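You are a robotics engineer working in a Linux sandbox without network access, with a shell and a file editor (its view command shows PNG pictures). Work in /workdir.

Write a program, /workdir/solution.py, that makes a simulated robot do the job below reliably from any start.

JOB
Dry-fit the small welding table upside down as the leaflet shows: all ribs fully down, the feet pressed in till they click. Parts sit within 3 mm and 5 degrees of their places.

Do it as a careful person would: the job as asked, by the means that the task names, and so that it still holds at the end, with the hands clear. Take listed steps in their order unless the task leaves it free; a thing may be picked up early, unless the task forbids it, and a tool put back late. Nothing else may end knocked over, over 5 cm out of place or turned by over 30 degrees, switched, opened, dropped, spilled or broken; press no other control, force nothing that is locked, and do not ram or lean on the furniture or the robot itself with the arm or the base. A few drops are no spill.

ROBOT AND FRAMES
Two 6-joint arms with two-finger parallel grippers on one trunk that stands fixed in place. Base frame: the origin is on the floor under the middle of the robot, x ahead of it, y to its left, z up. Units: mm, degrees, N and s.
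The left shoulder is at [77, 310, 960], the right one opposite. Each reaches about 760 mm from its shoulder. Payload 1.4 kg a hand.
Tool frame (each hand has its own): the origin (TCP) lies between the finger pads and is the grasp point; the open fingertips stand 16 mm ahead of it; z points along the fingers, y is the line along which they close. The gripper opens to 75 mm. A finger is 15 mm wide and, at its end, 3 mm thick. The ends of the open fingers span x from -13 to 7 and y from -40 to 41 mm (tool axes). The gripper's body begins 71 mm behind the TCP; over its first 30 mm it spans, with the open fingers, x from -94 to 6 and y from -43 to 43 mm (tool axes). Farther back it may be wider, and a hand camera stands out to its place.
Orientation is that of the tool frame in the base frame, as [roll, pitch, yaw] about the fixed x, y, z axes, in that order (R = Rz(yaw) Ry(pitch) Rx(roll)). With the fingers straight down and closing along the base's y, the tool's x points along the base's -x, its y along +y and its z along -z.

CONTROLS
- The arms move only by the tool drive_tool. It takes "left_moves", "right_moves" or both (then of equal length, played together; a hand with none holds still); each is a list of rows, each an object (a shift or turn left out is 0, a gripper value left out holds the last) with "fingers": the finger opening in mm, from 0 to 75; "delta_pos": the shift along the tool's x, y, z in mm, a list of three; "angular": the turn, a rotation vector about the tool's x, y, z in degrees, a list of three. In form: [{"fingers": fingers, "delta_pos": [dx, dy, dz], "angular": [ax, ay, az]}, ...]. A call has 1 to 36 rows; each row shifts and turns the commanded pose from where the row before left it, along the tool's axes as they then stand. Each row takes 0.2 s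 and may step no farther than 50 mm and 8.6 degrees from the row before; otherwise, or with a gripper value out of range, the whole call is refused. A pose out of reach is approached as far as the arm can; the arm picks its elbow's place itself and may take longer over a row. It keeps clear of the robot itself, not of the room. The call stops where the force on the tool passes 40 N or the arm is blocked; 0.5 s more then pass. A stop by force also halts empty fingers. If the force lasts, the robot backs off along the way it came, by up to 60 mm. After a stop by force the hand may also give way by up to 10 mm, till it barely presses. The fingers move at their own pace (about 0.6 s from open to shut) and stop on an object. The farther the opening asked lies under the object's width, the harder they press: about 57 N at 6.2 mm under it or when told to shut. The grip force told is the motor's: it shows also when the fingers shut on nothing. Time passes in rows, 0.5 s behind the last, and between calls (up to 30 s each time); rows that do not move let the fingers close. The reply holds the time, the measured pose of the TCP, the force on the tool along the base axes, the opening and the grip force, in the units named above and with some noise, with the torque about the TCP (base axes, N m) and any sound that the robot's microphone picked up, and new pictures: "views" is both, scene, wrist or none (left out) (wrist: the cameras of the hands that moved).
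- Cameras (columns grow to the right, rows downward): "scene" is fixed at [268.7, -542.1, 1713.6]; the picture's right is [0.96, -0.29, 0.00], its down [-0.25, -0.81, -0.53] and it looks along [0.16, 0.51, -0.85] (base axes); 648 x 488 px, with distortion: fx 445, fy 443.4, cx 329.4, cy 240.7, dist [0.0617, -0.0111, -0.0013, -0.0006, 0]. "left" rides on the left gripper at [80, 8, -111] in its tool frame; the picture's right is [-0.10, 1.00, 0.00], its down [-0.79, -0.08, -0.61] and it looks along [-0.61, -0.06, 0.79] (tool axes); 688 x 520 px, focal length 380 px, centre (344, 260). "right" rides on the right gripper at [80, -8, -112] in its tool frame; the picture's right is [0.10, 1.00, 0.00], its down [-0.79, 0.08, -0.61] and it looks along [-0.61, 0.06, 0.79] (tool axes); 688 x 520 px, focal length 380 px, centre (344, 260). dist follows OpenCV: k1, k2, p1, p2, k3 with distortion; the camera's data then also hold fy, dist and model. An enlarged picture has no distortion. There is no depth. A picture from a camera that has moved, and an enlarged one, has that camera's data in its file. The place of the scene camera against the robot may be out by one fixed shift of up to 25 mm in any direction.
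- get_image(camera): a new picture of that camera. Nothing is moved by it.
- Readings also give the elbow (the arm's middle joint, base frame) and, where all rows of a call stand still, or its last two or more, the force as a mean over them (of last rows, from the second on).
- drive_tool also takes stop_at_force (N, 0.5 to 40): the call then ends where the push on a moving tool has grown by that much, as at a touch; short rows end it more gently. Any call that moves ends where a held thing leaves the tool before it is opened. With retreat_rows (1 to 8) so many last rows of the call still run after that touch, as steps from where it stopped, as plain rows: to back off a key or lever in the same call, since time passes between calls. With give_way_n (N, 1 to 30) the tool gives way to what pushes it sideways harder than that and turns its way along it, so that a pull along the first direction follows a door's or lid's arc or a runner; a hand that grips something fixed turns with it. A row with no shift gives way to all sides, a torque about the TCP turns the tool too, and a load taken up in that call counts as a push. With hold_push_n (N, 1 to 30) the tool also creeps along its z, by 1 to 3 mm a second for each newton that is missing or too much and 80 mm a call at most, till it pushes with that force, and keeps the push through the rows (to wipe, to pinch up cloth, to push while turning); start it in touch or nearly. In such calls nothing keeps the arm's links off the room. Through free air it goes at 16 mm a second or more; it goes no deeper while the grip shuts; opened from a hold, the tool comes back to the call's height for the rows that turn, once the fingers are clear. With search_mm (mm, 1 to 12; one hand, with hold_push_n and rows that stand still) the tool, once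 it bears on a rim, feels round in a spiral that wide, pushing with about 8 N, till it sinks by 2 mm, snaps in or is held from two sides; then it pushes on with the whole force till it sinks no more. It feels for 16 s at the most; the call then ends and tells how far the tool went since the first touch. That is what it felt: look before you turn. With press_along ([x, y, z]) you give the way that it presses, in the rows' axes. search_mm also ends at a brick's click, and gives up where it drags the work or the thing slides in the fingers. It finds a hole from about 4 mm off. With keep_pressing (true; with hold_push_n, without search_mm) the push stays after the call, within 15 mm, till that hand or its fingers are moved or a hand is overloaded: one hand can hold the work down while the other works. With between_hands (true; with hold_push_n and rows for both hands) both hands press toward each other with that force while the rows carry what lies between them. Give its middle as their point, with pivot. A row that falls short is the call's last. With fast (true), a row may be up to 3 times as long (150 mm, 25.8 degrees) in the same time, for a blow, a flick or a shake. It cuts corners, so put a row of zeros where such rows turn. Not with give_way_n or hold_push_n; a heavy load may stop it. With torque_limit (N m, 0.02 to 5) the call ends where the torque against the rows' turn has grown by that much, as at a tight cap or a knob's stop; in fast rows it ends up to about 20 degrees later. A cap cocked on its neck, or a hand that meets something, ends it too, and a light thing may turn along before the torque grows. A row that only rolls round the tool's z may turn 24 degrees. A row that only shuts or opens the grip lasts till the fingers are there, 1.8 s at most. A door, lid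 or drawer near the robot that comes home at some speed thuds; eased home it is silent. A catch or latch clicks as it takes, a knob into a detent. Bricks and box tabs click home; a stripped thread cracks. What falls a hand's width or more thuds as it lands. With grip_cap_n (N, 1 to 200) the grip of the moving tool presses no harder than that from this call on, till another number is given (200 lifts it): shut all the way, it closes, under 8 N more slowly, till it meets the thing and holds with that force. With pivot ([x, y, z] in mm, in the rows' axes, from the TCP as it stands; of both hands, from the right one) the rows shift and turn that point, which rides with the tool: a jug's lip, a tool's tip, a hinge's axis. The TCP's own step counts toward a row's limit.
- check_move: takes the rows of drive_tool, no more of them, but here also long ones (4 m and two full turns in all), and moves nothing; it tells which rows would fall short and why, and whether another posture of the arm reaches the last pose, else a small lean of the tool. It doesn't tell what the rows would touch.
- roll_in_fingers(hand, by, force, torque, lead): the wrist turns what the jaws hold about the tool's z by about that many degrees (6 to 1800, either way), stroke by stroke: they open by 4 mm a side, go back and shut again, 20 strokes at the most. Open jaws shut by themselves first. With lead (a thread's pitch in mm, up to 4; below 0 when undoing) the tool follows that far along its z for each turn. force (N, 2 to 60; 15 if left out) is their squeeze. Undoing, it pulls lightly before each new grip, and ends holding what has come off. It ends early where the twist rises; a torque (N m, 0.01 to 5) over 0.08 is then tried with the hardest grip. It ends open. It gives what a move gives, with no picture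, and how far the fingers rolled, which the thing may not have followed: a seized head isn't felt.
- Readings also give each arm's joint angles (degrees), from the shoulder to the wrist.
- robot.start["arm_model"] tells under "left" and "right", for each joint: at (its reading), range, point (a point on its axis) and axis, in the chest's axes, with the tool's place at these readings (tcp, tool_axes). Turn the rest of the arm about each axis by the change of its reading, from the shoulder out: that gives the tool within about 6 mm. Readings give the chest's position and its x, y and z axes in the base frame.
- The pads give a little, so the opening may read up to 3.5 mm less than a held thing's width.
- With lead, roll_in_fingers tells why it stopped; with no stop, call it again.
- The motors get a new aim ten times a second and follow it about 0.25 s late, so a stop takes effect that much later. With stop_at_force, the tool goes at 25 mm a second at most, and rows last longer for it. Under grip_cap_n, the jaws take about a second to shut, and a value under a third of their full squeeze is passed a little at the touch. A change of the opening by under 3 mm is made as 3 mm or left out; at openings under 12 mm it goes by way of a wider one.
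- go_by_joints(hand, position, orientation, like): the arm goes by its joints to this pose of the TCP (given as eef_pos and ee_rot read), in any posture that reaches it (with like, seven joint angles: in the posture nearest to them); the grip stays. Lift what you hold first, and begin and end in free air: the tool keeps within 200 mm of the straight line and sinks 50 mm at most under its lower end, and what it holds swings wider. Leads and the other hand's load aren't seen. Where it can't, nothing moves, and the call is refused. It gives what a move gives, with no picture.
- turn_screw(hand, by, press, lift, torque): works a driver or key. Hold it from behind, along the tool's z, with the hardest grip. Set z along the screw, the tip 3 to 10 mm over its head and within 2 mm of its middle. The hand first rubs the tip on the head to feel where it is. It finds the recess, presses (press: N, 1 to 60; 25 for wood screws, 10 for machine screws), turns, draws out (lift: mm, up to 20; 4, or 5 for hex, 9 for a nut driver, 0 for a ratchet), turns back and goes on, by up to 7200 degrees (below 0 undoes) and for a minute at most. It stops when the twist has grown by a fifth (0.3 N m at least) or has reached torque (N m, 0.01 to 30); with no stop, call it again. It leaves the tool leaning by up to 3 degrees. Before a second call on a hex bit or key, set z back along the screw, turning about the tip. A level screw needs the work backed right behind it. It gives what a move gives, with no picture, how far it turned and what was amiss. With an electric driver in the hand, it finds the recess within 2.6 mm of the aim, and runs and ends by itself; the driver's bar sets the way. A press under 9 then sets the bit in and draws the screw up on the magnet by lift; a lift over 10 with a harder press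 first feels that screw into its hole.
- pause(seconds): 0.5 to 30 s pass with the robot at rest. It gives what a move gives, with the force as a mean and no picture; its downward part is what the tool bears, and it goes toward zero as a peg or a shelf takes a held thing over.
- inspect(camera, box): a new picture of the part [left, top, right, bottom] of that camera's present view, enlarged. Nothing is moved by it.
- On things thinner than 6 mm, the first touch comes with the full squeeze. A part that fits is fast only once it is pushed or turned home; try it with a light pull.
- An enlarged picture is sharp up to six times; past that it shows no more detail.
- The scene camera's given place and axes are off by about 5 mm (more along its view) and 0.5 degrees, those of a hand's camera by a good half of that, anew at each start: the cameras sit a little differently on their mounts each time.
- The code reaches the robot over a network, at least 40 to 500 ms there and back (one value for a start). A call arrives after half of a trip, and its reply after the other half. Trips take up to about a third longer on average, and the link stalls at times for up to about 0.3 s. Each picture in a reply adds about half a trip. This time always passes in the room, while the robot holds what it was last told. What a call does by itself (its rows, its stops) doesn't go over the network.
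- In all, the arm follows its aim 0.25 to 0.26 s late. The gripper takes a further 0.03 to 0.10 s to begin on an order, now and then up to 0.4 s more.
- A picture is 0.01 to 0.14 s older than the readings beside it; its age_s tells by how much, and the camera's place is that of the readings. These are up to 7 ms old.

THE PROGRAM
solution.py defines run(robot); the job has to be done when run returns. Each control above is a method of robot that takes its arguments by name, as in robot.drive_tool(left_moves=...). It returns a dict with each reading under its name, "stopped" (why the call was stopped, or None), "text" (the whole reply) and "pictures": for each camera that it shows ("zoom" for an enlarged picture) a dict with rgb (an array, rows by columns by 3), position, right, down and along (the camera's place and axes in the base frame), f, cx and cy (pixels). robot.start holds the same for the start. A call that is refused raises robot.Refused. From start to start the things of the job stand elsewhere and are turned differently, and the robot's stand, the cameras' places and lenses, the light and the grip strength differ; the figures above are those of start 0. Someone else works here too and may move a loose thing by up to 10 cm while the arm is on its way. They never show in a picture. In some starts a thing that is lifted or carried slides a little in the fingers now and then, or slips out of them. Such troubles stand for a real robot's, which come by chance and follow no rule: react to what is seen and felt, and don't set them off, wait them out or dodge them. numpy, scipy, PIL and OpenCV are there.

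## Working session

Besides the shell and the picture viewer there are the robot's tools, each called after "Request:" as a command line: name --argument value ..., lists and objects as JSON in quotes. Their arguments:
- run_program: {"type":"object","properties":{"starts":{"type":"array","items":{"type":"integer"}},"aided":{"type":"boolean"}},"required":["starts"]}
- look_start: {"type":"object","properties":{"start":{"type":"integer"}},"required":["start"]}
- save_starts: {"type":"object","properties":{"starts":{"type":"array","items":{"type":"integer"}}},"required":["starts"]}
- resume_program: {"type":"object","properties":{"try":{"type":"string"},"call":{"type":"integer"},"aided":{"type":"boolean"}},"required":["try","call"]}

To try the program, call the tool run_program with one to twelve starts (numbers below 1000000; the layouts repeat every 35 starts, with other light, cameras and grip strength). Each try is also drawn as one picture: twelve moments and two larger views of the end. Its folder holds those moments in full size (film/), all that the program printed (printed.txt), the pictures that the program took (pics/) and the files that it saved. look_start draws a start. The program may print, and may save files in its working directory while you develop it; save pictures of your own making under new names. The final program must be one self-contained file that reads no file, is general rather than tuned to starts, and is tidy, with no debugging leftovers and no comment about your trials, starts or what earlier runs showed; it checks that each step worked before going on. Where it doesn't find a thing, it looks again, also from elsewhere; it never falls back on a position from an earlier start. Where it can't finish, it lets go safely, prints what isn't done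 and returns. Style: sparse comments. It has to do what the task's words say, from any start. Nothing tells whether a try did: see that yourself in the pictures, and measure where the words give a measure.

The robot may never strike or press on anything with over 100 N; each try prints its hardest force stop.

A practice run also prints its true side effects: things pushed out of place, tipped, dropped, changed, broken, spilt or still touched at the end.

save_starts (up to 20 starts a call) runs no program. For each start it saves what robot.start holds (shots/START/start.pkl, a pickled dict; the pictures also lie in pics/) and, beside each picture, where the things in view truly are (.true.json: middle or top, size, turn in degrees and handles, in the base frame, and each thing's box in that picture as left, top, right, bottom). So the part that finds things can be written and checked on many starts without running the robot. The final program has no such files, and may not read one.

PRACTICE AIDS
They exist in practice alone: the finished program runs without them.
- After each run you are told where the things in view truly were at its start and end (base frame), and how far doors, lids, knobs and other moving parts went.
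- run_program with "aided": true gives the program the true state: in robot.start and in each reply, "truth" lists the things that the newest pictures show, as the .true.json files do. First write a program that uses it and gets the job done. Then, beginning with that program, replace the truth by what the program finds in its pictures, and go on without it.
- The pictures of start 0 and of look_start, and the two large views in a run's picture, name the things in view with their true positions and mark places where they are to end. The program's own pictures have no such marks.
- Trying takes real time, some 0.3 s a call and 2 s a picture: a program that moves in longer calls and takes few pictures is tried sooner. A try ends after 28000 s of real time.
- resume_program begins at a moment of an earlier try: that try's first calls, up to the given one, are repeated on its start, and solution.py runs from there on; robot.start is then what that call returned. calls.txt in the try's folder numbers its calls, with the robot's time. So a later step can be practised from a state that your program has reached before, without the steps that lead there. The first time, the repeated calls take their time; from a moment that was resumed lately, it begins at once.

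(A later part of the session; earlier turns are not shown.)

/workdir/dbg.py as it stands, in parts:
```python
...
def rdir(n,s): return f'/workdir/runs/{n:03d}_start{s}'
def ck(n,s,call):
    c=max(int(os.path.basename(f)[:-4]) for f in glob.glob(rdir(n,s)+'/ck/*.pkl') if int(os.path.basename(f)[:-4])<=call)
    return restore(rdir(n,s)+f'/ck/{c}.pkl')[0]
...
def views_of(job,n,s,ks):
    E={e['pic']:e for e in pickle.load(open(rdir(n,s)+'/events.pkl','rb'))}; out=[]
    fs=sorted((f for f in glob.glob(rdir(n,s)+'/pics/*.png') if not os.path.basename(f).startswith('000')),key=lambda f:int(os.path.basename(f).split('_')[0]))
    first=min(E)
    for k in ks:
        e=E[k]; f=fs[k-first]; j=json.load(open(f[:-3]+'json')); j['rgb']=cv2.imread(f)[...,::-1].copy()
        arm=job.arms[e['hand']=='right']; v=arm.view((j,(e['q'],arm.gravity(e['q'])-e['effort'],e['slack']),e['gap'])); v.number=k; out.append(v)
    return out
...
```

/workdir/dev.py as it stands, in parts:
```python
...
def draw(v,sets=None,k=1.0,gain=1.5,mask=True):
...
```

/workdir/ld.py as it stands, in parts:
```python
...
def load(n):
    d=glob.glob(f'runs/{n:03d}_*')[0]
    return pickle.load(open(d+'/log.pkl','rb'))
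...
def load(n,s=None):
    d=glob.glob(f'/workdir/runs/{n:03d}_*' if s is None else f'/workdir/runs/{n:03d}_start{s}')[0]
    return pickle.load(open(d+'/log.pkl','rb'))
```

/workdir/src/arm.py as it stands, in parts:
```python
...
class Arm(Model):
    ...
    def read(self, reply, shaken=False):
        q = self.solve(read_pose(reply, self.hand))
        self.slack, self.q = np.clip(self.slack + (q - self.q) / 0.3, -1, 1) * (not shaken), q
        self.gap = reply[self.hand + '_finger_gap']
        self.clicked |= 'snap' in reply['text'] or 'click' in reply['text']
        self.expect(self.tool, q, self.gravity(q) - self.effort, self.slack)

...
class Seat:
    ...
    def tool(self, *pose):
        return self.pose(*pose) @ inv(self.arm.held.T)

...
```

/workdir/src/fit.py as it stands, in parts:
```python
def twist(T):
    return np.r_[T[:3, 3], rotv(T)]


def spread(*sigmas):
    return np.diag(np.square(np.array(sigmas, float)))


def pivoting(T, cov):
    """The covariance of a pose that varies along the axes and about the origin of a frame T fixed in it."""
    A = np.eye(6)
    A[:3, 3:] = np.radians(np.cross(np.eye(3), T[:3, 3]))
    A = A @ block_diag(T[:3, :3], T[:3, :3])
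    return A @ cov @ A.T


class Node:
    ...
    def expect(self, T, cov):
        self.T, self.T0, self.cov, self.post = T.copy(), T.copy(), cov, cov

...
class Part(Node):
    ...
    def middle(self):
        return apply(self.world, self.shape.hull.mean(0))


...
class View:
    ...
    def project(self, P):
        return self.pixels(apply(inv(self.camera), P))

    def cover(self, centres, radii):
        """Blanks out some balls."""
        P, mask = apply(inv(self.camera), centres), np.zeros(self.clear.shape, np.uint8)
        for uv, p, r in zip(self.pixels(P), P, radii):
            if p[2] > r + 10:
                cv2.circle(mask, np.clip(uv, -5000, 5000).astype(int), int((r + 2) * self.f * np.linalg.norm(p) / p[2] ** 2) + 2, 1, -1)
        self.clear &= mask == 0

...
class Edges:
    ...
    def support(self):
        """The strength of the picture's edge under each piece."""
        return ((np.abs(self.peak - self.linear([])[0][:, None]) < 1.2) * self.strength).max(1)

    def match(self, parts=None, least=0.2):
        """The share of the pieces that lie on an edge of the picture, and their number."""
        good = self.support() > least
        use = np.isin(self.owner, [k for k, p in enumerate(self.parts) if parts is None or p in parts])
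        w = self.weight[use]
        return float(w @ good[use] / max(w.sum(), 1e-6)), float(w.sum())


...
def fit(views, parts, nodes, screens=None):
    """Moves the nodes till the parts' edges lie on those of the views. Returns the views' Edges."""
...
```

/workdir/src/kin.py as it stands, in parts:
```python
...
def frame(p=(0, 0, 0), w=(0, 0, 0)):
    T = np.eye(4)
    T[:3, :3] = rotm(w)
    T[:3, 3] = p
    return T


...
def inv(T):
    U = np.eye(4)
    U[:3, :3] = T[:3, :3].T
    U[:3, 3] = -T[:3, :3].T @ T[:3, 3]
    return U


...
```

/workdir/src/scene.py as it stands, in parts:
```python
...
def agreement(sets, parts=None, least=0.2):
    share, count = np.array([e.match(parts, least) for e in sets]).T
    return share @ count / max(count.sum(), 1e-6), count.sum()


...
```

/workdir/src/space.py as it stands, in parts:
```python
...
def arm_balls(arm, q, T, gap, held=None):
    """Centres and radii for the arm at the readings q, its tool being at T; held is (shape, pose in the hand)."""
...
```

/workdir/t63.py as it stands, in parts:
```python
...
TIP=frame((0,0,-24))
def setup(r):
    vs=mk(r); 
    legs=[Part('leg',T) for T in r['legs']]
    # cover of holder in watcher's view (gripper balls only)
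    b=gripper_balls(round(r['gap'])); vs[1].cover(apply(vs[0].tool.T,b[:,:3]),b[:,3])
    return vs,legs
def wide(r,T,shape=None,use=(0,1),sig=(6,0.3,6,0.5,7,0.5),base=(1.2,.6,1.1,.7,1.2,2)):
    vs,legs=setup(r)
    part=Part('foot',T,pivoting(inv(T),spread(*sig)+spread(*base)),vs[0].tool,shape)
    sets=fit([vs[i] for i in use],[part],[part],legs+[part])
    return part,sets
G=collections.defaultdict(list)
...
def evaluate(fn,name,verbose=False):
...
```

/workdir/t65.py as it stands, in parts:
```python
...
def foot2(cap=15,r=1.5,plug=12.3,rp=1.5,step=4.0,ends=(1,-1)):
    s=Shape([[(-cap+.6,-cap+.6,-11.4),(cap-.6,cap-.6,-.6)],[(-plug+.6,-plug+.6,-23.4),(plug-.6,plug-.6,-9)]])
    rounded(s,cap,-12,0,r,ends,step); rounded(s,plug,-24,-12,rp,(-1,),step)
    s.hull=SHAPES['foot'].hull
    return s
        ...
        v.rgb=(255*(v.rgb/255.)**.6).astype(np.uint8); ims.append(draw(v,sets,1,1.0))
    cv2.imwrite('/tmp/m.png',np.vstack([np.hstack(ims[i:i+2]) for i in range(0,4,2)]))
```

```bash
cd /workdir && cat > t67.py <<'EOF'
from t65 import *
sh=foot2(plug=12.3,cap=14.9,r=1.8,step=5)
res,dev=evaluate(lambda r,T: wide(r,T,sh),'wide')
order=[i for idx in G.values() for i in idx]; e=np.hypot(dev[:,0],dev[:,1]); bad=[(order[k],dev[k]) for k in np.argsort(-e)[:24:3]]
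ims=[]
for i,d in bad:
    r=D[i]; p,sets=wide(r,D[G[r['s'],r['hop']][0]]['T'],sh); row=[]; print(i,r['s'],d,r['ok'])
    for e,h in zip(sets,(75,40)):
        v=e.view; v.rgb=(255*(v.rgb/255.)**.55).astype(np.uint8); k=380/2/h; im=draw(v,sets,k,1.0)
        c=np.clip(v.project(p.middle[None])[0],h,v.size-h-1)*k; c=c.astype(int)
        row.append(cv2.resize(im[max(c[1]-190,0):c[1]+190,max(c[0]-190,0):c[0]+190],(380,380)))
    im=np.hstack(row); cv2.putText(im,'%d %s'%(i,d[[0,2,4]].round(1)),(5,20),0,.6,(0,255,255),1); ims.append(im)
cv2.imwrite('/tmp/m.png',np.vstack([np.hstack(ims[i:i+2]) for i in range(0,8,2)]))
EOF
python t67.py | sed 's/np.float64//g' | cut -c1-150
```

```text
wide lat med 0.28 p90 1.38 p97 3.97 >2mm 0.071 z p90 1.49 share 0.91 p10 0.82 count 28
224 69 [-7.37  1.41  3.93  1.18 -9.28 -1.26] [((0.9365333022570276), (795.3339742100743)), ((0.9172618861207454), (621.884645089938))]
276 71 [ 5.47 -0.32 -0.4  -0.78 -9.8  -0.52] [((0.845365321581279), (273.8532006020537)), ((0.8957138859173518), (565.2033717454004))]
363 74 [ 5.04 -0.23 -2.42  0.26 -3.41 -0.29] [((0.4819162255631513), (98.85931991879838)), ((0.6271990719461764), (510.9855276028576))]
256 70 [ 4.72 -0.04 -2.72 -0.16 -5.52  0.39] [((0.9777737954802802), (198.71118554760199)), ((0.912810321868121), (585.0614653274074))]
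391 75 [ 3.98 -0.09 -1.68 -0.14 -3.15  0.21] [((0.721931839311131), (178.87773275621117)), ((0.9288673422681234), (666.7662907635586))]
262 70 [ 3.63  0.   -0.04 -0.2  -4.79  0.5 ] [((0.8668277667805269), (583.9565920175356)), ((0.9299267238456566), (594.2555370769687))]
263 70 [ 3.   -0.03  0.    0.   -1.02  0.19] [((0.8706585744382356), (598.9285170091131)), ((0.91704799243973), (597.6436046003728))]
390 75 [-2.6  -0.21  1.15 -0.02  1.03 -0.27] [((0.5199478904824988), (146.34493196027967)), ((0.9323106377830415), (666.5786403511443))]
```

View /tmp/m.png

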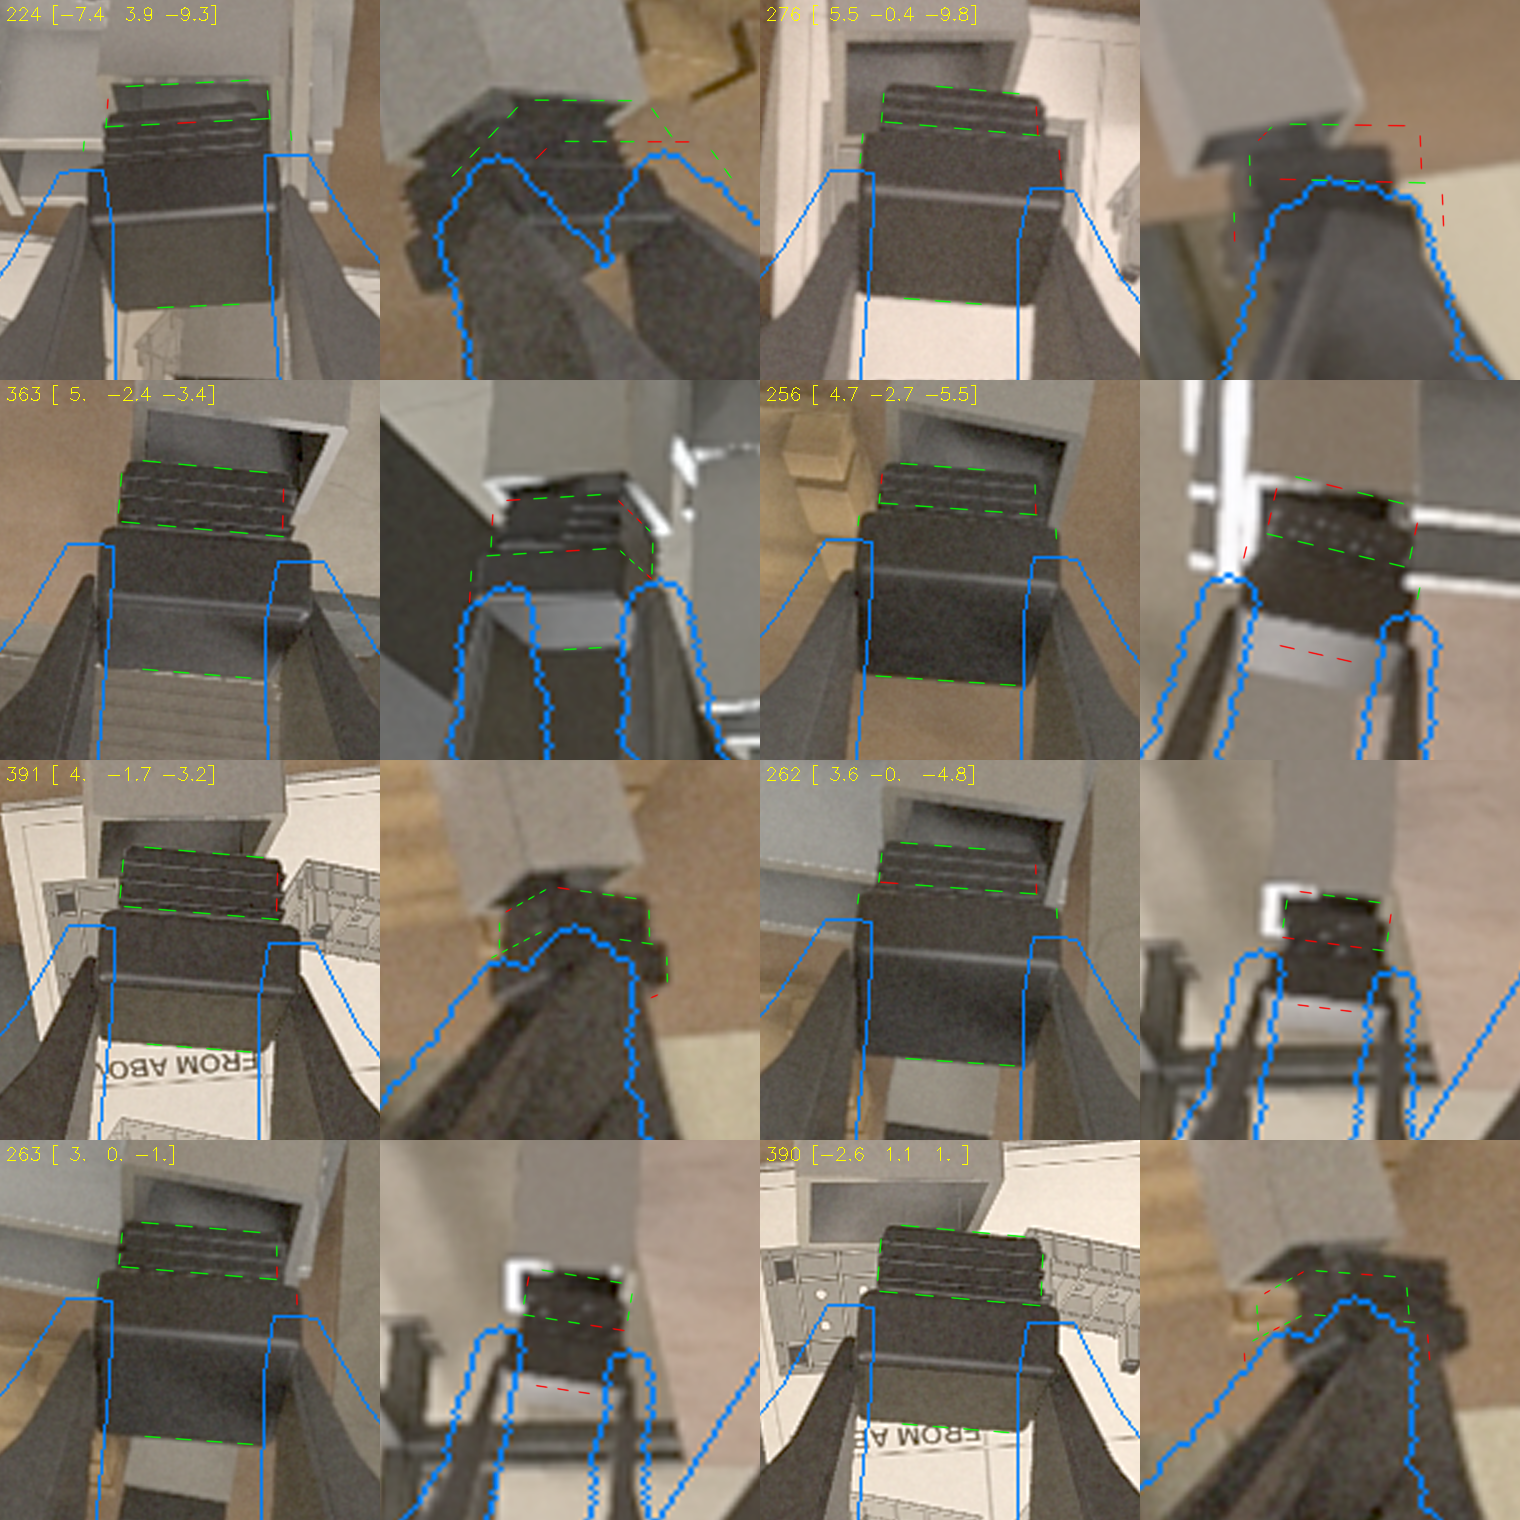

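```bash
cd /workdir && cat > t68.py <<'EOF'
from t65 import *
new=foot2(plug=12.3,cap=14.9,r=1.8,step=5)
ref,_=evaluate(lambda r,T: wide(r,T,new,sig=(1.5,0,1.5,0,1.5,0)),'ref')
REF={}
for key,idx in G.items():
    T0=D[idx[0]]['T']; m=np.median([twist(inv(T0@TIP)@ref[i]@TIP) for i in idx],0); REF[key]=T0@TIP@frame(m[:3],m[3:])@inv(TIP)
def both(r,T,cov,sh):
    vs,legs=setup(r); out=[]
    for slid in (0,1):
        part=Part('foot',T,cov+slid*pivoting(inv(T),spread(6,.3,6,.5,7,.5)),vs[0].tool,sh)
        sets=fit(vs,[part],[part],legs+[part]); s,c=agreement(sets)
        sup=sum(e.weight@e.support() for e in sets)/max(c,1)
        out.append((s,c,sup,agreement(sets[:1])[0],part.T))
    return out
rng=np.random.default_rng(0); R={}
for name,sh in (('old',None),('new',new)):
    for slide in (0,1):
        rows=[]; rng=np.random.default_rng(slide)
        for key,idx in G.items():
            for i in idx:
                r=D[i]
                if min(r['ok'][0][0],r['ok'][1][0])<.75: continue
                d=rng.normal(size=6)*(.7,.3,.7,.3,.8,.5)
                if slide:
                    d[4]+=rng.normal()*6; g=REF[key][:3,2]*rng.uniform(2,6); d[:3]+=g
                T=frame(d[:3],d[3:])@REF[key]
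                o=both(r,T,pivoting(inv(T),spread(1.1,.4,1.1,.6,1.1,1)),sh)
                rows.append([x for s,c,sup,h,TT in o for x in (s,c,sup,h,np.hypot(*(inv(REF[key]@TIP)@TT@TIP)[:2,3]))])
        R[name,slide]=np.array(rows)
pickle.dump(R,open('/tmp/R.pkl','wb'))
for name in ('old','new'):
    for enough,pen in ((.93,.05),(.85,.05),(.85,.1),(.8,.1),(.93,.1),(.93,.15),(.93,.2)):
        o=[]
        for slide in (0,1):
            a=R[name,slide]; use=(a[:,0]<=enough)&(a[:,5]-pen>a[:,0]); e=np.where(use,a[:,9],a[:,4]); o.append('used %.2f med %.2f >2 %.3f >3 %.3f'%(use.mean(),np.median(e),(e>2).mean(),(e>3).mean()))
        print(name,enough,pen,' | '.join(o))
EOF
python t68.py
```

```text
ref lat med 0.26 p90 0.86 p97 1.89 >2mm 0.027 z p90 0.78 share 0.90 p10 0.81 count 28
old 0.93 0.05 used 0.22 med 0.92 >2 0.114 >3 0.065 | used 0.56 med 1.28 >2 0.303 >3 0.210
old 0.85 0.05 used 0.21 med 0.92 >2 0.114 >3 0.065 | used 0.56 med 1.28 >2 0.303 >3 0.210
old 0.85 0.1 used 0.09 med 0.85 >2 0.083 >3 0.036 | used 0.41 med 1.20 >2 0.282 >3 0.184
old 0.8 0.1 used 0.08 med 0.84 >2 0.083 >3 0.036 | used 0.41 med 1.20 >2 0.282 >3 0.184
old 0.93 0.1 used 0.09 med 0.85 >2 0.083 >3 0.036 | used 0.41 med 1.20 >2 0.282 >3 0.184
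old 0.93 0.15 used 0.03 med 0.83 >2 0.057 >3 0.018 | used 0.30 med 1.23 >2 0.311 >3 0.212
old 0.93 0.2 used 0.01 med 0.82 >2 0.049 >3 0.010 | used 0.17 med 1.40 >2 0.350 >3 0.236
new 0.93 0.05 used 0.10 med 0.29 >2 0.028 >3 0.026 | used 0.64 med 0.56 >2 0.171 >3 0.130
new 0.85 0.05 used 0.05 med 0.29 >2 0.028 >3 0.026 | used 0.61 med 0.59 >2 0.179 >3 0.132
new 0.85 0.1 used 0.03 med 0.28 >2 0.023 >3 0.021 | used 0.54 med 0.63 >2 0.194 >3 0.140
new 0.8 0.1 used 0.03 med 0.28 >2 0.018 >3 0.016 | used 0.51 med 0.67 >2 0.202 >3 0.148
new 0.93 0.1 used 0.03 med 0.28 >2 0.023 >3 0.021 | used 0.55 med 0.63 >2 0.192 >3 0.140
new 0.93 0.15 used 0.02 med 0.29 >2 0.018 >3 0.016 | used 0.44 med 0.73 >2 0.223 >3 0.166
new 0.93 0.2 used 0.02 med 0.28 >2 0.016 >3 0.013 | used 0.35 med 0.78 >2 0.262 >3 0.202
```

```bash
cd /workdir && cat > t69.py <<'EOF'
# real slides of held parts seen in logs (big jumps with a high share)
import glob,re,numpy as np
for f in sorted(glob.glob('runs/03[2-8]_*/log.txt')):
    prev=None
    for l in open(f):
        m=re.match(r'(\d+) (\d+) held (\w+) ([\d.]+) ([\d.]+) \[(.*?)\]',l)
        if not m: prev=None; continue
        s=float(m[4]); d=np.array(m[6].split(),float)
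        if prev and s-prev>.2 and s>.8: print(f[5:16],m[1],m[3],prev,s,d)
        prev=s
EOF
python t69.py | awk '{print}' | head -70
```

```text
032_start45 564 foot 0.67 0.92 [3.  0.2 2.9 0.4 1.5 0. ]
034_start41 533 foot 0.55 0.82 [-5.5  0.4  2.9 -0.  -3.1  0.2]
034_start45 315 cross 0.76 0.98 [-11.8   0.7  -1.   -0.4   0.1   0.1]
034_start47 601 foot 0.52 0.92 [ 1.3 -0.   0.4 -0.  -5.1 -0. ]
034_start48 499 foot 0.69 0.94 [ 0.2 -0.2 -1.2 -0.2 -4.9  0.4]
034_start48 577 foot 0.65 0.93 [ 4.4 -0.   3.7  0.   2.6  0.1]
034_start48 619 foot 0.73 0.95 [ 0.1 -0.1  0.5 -0.2  2.3  0.1]
034_start49 143 long 0.7 0.9 [-6.4 -0.2 -1.5 -0.2  0.  -0.2]
034_start49 329 cross 0.7 0.94 [-9.2  0.6 -1.9 -0.2  0.3  0. ]
034_start50 217 cross 0.58 0.91 [-10.2   0.2  -5.4  -0.3  -2.7  -0.1]
034_start50 457 leg 0.71 0.94 [-0.6 -0.  -2.9 -0.4  0.7  0.1]
034_start50 506 foot 0.61 0.9 [-3.8  0.2  3.2  0.  -4.   0. ]
035_start52 634 foot 0.72 0.92 [ 2.1 -0.  -3.3  0.1  2.6  0.1]
035_start52 700 foot 0.52 1.0 [-1.8  7.4 -3.  -7.7  8.  -1.1]
035_start53 957 foot 0.55 0.88 [11.1 -0.4  5.7 -0.2 -3.7 -0.2]
035_start55 272 cross 0.68 1.0 [-11.1   0.2  -0.7   0.2   0.4  -0.1]
035_start57 682 foot 0.7 0.9 [-4.3  0.3  2.3 -0.2 -1.6  0. ]
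035_start58 311 cross 0.74 1.0 [ -0.8   5.9  -0.5 -10.6  -0.3   0. ]
035_start60 300 cross 0.71 0.97 [-11.9   0.6  -1.2  -0.2   0.   -0.3]
035_start61 418 leg 0.68 0.96 [ 8.1 -1.2 -9.   0.8  6.4 -0.1]
035_start62 385 long 0.72 0.97 [ 0.8 -0.1 -5.7  0.1 -2.   0.1]
035_start62 896 long 0.43 0.83 [ -0.4  -0.5 -19.4   0.3  -5.    0.1]
035_start63 727 foot 0.6 0.95 [ 1.8  0.3 -1.4  0.3 -3.3 -0.4]
036_start66 616 foot 0.66 0.89 [ 0.9  0.2 -1.6  0.2  2.8  0.4]
036_start68 202 cross 0.69 0.93 [-11.3   0.2  -0.2   0.1  -0.2  -0.2]
036_start68 283 cross 0.7 0.92 [-7.6  0.4  0.6  0.1  0.   0. ]
036_start68 429 leg 0.76 0.98 [ -1.   -0.3 -15.9  -0.5   0.7  -0.2]
036_start70 189 cross 0.7 0.94 [-6.1  0.4  1.7 -0.1 -0.2  0. ]
036_start71 285 cross 0.64 0.92 [-6.5  0.2  1.5  0.  -0.3 -0.3]
036_start71 575 foot 0.62 0.9 [ 3.4  0.2 -3.1  0.2  7.6  0.2]
036_start71 684 foot 0.7 0.9 [-4.7 -0.1  2.8 -0.  -3.4 -0.1]
036_start71 1009 foot 0.64 1.0 [ 4.3  0.1 -3.2  0.1  7.1 -0.1]
036_start71 1146 foot 0.79 1.0 [ 5.5  0.2 -3.4  0.1  0.4  0. ]
036_start72 190 cross 0.65 0.9 [-12.7   0.3   0.9   0.    0.2  -0.2]
036_start73 84 long 0.65 0.96 [-1.5 -0.3 -9.2 -0.2 -0.9  0.1]
036_start75 552 foot 0.73 0.95 [-4.4  0.3  1.8  0.1  0.3  0.2]
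036_start75 710 foot 0.75 0.96 [ 6.1  0.5 -4.7  0.3 -2.4  0. ]
037_start46 959 foot 0.69 0.91 [ 0.6  0.1 -2.8 -0.  -0.5 -0. ]
037_start49 336 cross 0.68 0.92 [-11.8   0.5  -1.5  -0.    0.3  -0.1]
037_start49 698 foot 0.64 0.85 [ 0.3  0.2  1.9 -0.  -9.1 -0.2]
037_start64 922 foot 0.59 0.82 [ 1.2 -0.1 -3.1  0.3 -0.8 -0.1]
037_start65 1058 foot 0.63 0.92 [-0.4  0.  -1.6  0.2 -2.5 -0.3]
037_start67 695 foot 0.6 0.81 [ 6.7  0.9  0.2  0.7 -7.6  0.1]
037_start68 198 cross 0.6 0.92 [  1.5   0.3 -13.4  -0.    0.   -0.1]
037_start68 269 cross 0.71 0.97 [-10.8   0.6  -0.6  -0.4   0.1  -0.1]
037_start68 752 foot 0.66 0.92 [-0.7  0.2 -1.4 -0.2  2.1  0.1]
037_start68 842 foot 0.49 0.95 [ 2.2  0.1 -5.2  0.2  0.8 -0.4]
037_start69 270 cross 0.71 0.96 [-8.   0.5 -1.8 -0.3  0.2 -0.1]
037_start69 831 foot 0.59 0.85 [ 0.9 -0.  -1.2  0.3 -3.1 -0.4]
037_start71 699 foot 0.57 0.82 [ 1.4  0.3 -3.  -0.2  2.9 -0.1]
037_start73 869 foot 0.52 0.95 [ 0.2  0.1 -1.8  0.   4.4 -0.1]
037_start73 1030 foot 0.65 0.94 [-1.2 -0.   2.8 -0.  -5.7 -0.5]
037_start74 251 cross 0.71 0.92 [-5.9  0.6  0.7 -0.1  0.1 -0.1]
037_start75 307 cross 0.7 0.95 [-10.5   0.5   0.7  -0.2  -0.3   0. ]
037_start75 785 foot 0.64 0.88 [-3.9  0.2  2.1 -0.1  2.1  0.1]
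037_start75 976 foot 0.58 0.91 [ 2.1  0.3 -1.4 -0.3 -1.2  0.7]
037_start75 1105 foot 0.59 0.91 [-0.2  0.1 -0.7 -0.2 -3.   0.2]
038_start46 882 foot 0.55 0.82 [ 7.1  0.  -4.4 -0.  -9.6  0. ]
038_start46 1165 foot 0.7 1.0 [ 3.  -0.4 -2.2  0.3 -1.   0.1]
038_start49 530 cross 0.64 0.91 [-12.8   0.4  -0.3  -0.1   0.2  -0.2]
038_start49 556 cross 0.72 0.93 [-6.3  0.4 -0.5 -0.1  0.2 -0.1]
038_start64 615 foot 0.54 1.0 [-0.7 -0.  -1.   0.1 -4.5 -0.1]
038_start65 446 cross 0.73 0.93 [11.8 -0.1  0.8 -0.2 -0.2  0.1]
038_start65 884 foot 0.65 0.88 [-1.5  0.   4.8  0.  -5.5 -0.1]
038_start68 1348 foot 0.63 0.88 [-0.2 -0.3 -1.3 -0.3  8.4 -0. ]
038_start69 248 cross 0.73 0.96 [-6.2  0.1 -0.6  0.1  0.3 -0.4]
038_start69 614 foot 0.67 0.95 [-1.3  0.   2.5  0.2 -4.3 -0.1]
038_start69 667 foot 0.65 0.94 [ 1.8  0.1 -3.3 -0.   4.4  0.1]
038_start69 827 foot 0.58 0.86 [ 7.2 -0.3  2.1  0.1 -3.5 -0.2]
038_start70 878 foot 0.62 0.89 [-8.9 -0.3  4.4  0.4  7.2 -0.8]
```

```bash
cd /workdir && cat > t70.py <<'EOF'
import glob,re,numpy as np
R={'long':[],'cross':[]}
for f in sorted(glob.glob('runs/03[4-8]_*/log.txt')):
    cur=None; L=open(f).read().split('\n')
    for i,l in enumerate(L):
        m=re.match(r'(\d+) (\d+) spot (long|cross) ([\d.]+) ([\d.]+) [\d.]+ \[(.*?)\]',l)
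        if m: cur=[f[5:16],int(m[1]),m[3],float(m[6].split()[0]),0.0,0]; continue
        m=re.match(r'(\d+) (\d+) held (\w+) ([\d.]+) ([\d.]+) \[(.*?)\].*#\d+ #\d+',l)
        if m and cur:
            m2=re.match(r'(\d+) (\d+) held (\w+) ([\d.]+) ([\d.]+) \[(.*?)\]',L[i+1])
            if ' held ' in L[i-1]: continue
            if m2 and float(m2[4])-.05>float(m[4]): m=m2
            cur[4]+=float(m[6].split()[0]); cur[5]+=1
            if cur[5]==2: R[cur[2]].append(cur); cur=None
for k,r in R.items():
    a=np.array([x[3:5] for x in r]); t=a.sum(1)
    print(k,len(a),'spot |dx| pct',np.percentile(abs(a[:,0]),[50,90,97,100]),'held',np.percentile(abs(a[:,1]),[50,90,97,100]),'total',np.percentile(abs(t),[50,90,97,100]))
    for x in r:
        if abs(x[3]+x[4])>4: print('  ',x)
EOF
python t70.py
```

```text
long 239 spot |dx| pct [0.7   2.02  4.172 8.3  ] held [0.5   1.62  3.788 8.2  ] total [0.7 1.8 2.4 3.7]
cross 335 spot |dx| pct [ 1.6    4.86   9.994 20.9  ] held [ 1.2    4.56  10.596 13.2  ] total [ 0.8    2.26   3.198 34.1  ]
   ['038_start49', 186, 'cross', 20.9, 13.200000000000001, 2]
   ['038_start49', 661, 'cross', -4.7, -2.6, 2]
   ['038_start65', 437, 'cross', 3.6, 12.0, 2]
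   ['038_start68', 336, 'cross', 5.8, -0.7, 2]
   ['038_start68', 364, 'cross', 7.0, -0.6, 2]
```

```bash
cd /workdir && cat > t71.py <<'EOF'
from dbg import *
import sys,re
n=38; rows=[]
for s in eval(sys.argv[1]):
    E={e['pic']:e for e in pickle.load(open(rdir(n,s)+'/events.pkl','rb'))}
    L=[l.split() for l in open(rdir(n,s)+'/log.txt')]; first=False
    for i,w in enumerate(L):
        if w[2:3]==['HOP']: hop=int(w[0]); first=True
        if first and w[2:3]==['held'] and w[3] in('long','cross') and w[-2].startswith('#'):
            first=False; ks=[int(x[1:]) for x in w[-2:]]; job=ck(n,s,hop)
            for k in ks:
                a=job.arms[E[k]['hand']=='right']; a.theta=E[k]['theta']; a.q=E[k]['q']
            vs=views_of(job,n,s,ks); arm=vs[0].arm; sc=job.scene
            T1=E[ks[0]+4]['held']
            if not T1: continue
            part=Part(w[3],T1[1],None,vs[0].tool)
            vs[1].cover(*arm_balls(arm,arm.q,vs[0].tool.T,E[ks[0]]['gap']))
            scr=[sc.plate]+sc.fitted
            for v in vs:
                v.tool.expect(v.tool.T,v.tool.cov+spread(1,1,1,.2,.2,.2)); fit([v],scr,[v.tool],scr+[part])
            out=[]
            for dx in (0,-12,20,-30,38):
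                T=T1[1]@frame((dx,0,0)); cov=pivoting(inv(T),spread(1.3,.6,1.2,.7,1.3,.6)); o=[]
                for extra in (0*np.eye(6),pivoting(inv(T),spread(6,.3,6,.5,7,.5)),pivoting(inv(T),spread(6,.3,6,.5,7,.5))+spread(18,0,0,0,0,0)):
                    part.expect(T,cov+extra); sets=fit(vs,[part],[part],scr+[part]); o+=[agreement(sets)[0],twist(inv(T1[1])@part.T)[0]]
                out.append(o)
            rows.append((s,hop,w[3],np.array(out)))
pickle.dump(rows,open(sys.argv[2],'wb'))
EOF
python t71.py "[46,49,64,65]" /tmp/ra.pkl & python t71.py "[67,68,69,70]" /tmp/rb.pkl; wait
python - <<'EOF'
import pickle,numpy as np
np.set_printoptions(precision=2,suppress=True,linewidth=200)
R=pickle.load(open('/tmp/ra.pkl','rb'))+pickle.load(open('/tmp/rb.pkl','rb'))
for kind in ('long','cross'):
    A=np.array([r[3] for r in R if r[2]==kind]); print(kind,len(A))
    for j,dx in enumerate((0,-12,20,-30,38)):
        print(dx,[('%.2f'%np.median(A[:,j,2*k]),'%.2f'%A[:,j,2*k].max(),'wrong %.2f'%(abs(A[:,j,2*k+1])>3).mean()) for k in range(3)])
for r in R:
    if abs(r[3][0,5])>3: print(r)
EOF
```

```text
long 33
0 [('0.92', '0.98', 'wrong 0.00'), ('0.92', '0.97', 'wrong 0.00'), ('0.92', '0.98', 'wrong 0.00')]
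-12 [('0.67', '0.81', 'wrong 1.00'), ('0.92', '0.98', 'wrong 0.09'), ('0.92', '0.98', 'wrong 0.00')]
20 [('0.61', '0.73', 'wrong 1.00'), ('0.88', '0.98', 'wrong 0.33'), ('0.91', '0.97', 'wrong 0.12')]
-30 [('0.60', '0.78', 'wrong 1.00'), ('0.61', '0.77', 'wrong 1.00'), ('0.90', '0.96', 'wrong 0.27')]
38 [('0.64', '0.76', 'wrong 1.00'), ('0.64', '0.75', 'wrong 1.00'), ('0.67', '0.96', 'wrong 0.58')]
cross 50
0 [('0.93', '0.99', 'wrong 0.00'), ('0.93', '0.99', 'wrong 0.00'), ('0.94', '0.99', 'wrong 0.10')]
-12 [('0.70', '0.84', 'wrong 1.00'), ('0.93', '0.99', 'wrong 0.06'), ('0.94', '0.99', 'wrong 0.12')]
20 [('0.59', '0.75', 'wrong 1.00'), ('0.90', '0.99', 'wrong 0.32'), ('0.92', '0.99', 'wrong 0.10')]
-30 [('0.73', '0.97', 'wrong 1.00'), ('0.80', '0.97', 'wrong 1.00'), ('0.94', '0.99', 'wrong 0.16')]
38 [('0.62', '0.74', 'wrong 1.00'), ('0.63', '0.74', 'wrong 1.00'), ('0.91', '0.98', 'wrong 0.40')]
(49, 262, 'cross', array([[  0.75,  -0.99,   0.77,  -1.1 ,   0.93, -36.19],
       [  0.68, -10.24,   0.75,  -1.51,   0.93, -36.18],
       [  0.63,  20.11,   0.61,  23.18,   0.67,   6.6 ],
       [  0.7 , -30.47,   0.93, -36.15,   0.93, -36.15],
       [  0.56,  40.23,   0.57,  44.2 ,   0.46,  52.53]]))
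(49, 342, 'cross', array([[  0.68,  -0.2 ,   0.68,  -0.19,   0.72,  -6.69],
       [  0.74, -12.35,   0.71,  -6.83,   0.73,  -6.69],
       [  0.59,  18.79,   0.56,  27.18,   0.57,  31.08],
       [  0.67, -29.98,   0.96, -42.78,   0.98, -42.74],
       [  0.54,  40.26,   0.52,  40.82,   0.57,  55.94]]))
(49, 427, 'cross', array([[  0.7 ,   0.47,   0.68,   0.74,   0.94, -48.38],
       [  0.74, -12.16,   0.74, -12.12,   0.94, -48.37],
       [  0.66,  20.74,   0.64,  20.89,   0.68,   0.57],
       [  0.61, -28.39,   0.94, -48.35,   0.96, -48.39],
       [  0.7 ,  37.45,   0.6 ,  45.05,   0.64,  43.81]]))
(49, 573, 'cross', array([[  0.69,   0.48,   0.65,  -1.74,   0.68,  -6.57],
       [  0.71, -13.37,   0.71, -13.44,   0.69,   1.24],
       [  0.6 ,  21.02,   0.57,  26.64,   0.69,   0.67],
       [  0.74, -28.98,   0.75, -34.02,   0.96, -48.91],
       [  0.59,  39.19,   0.61,  41.85,   0.57,  51.09]]))
(49, 659, 'cross', array([[  0.72,   0.83,   0.71,   1.07,   0.97, -35.22],
       [  0.62, -10.93,   0.71,   1.01,   0.98, -35.22],
       [  0.58,  21.85,   0.65,  13.45,   0.71,   0.96],
       [  0.97, -35.08,   0.97, -35.22,   0.98, -35.22],
       [  0.57,  39.26,   0.54,  40.4 ,   0.65,  13.43]]))
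```

```bash
cd /workdir && cat > t72.py <<'EOF'
from t65 import *
sh=foot2(plug=12.3,cap=14.9,r=1.8,step=5)
res,dev=evaluate(lambda r,T: wide(r,T,sh),'wide')
order=[i for idx in G.values() for i in idx]; e=np.hypot(dev[:,0],dev[:,1]); A=[]
for i,ee in zip(order,e):
    r=D[i]
    if min(r['ok'][0][0],r['ok'][1][0])<.75: continue
    h,w=r['views']; F=h['tool']@r['T']; ray=F[:3,3]-(w['tool']@w['mount'])[:3,3]; d=np.linalg.norm(ray); ray=F[:3,:3].T@ray/d
    p,_=wide(r,res[i],sh); A.append((abs(ray[1]),ray[2],d,ee,np.sqrt(pivoting(inv(TIP),p.post)[0,0])))
A=np.array(A)
for c,name in ((0,'side'),(1,'down'),(2,'dist')):
    o=np.argsort(A[:,c])
    for part in np.array_split(o,4): print(name,A[part,c].mean().round(2),'med %.2f >2 %.2f post %.2f'%(np.median(A[part,3]),(A[part,3]>2).mean(),A[part,4].mean()))
EOF
python t72.py
```

```text
wide lat med 0.28 p90 1.38 p97 3.97 >2mm 0.071 z p90 1.49 share 0.91 p10 0.82 count 28
side 0.28 med 0.37 >2 0.16 post 0.54
side 0.66 med 0.35 >2 0.05 post 0.52
side 0.79 med 0.20 >2 0.01 post 0.40
side 0.9 med 0.22 >2 0.01 post 0.40
down -0.4 med 0.26 >2 0.03 post 0.38
down -0.33 med 0.27 >2 0.06 post 0.50
down -0.29 med 0.27 >2 0.05 post 0.46
down -0.23 med 0.32 >2 0.09 post 0.52
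dist 317.48 med 0.28 >2 0.05 post 0.32
dist 404.67 med 0.23 >2 0.01 post 0.41
dist 475.9 med 0.29 >2 0.11 post 0.54
dist 520.98 med 0.36 >2 0.06 post 0.59
```

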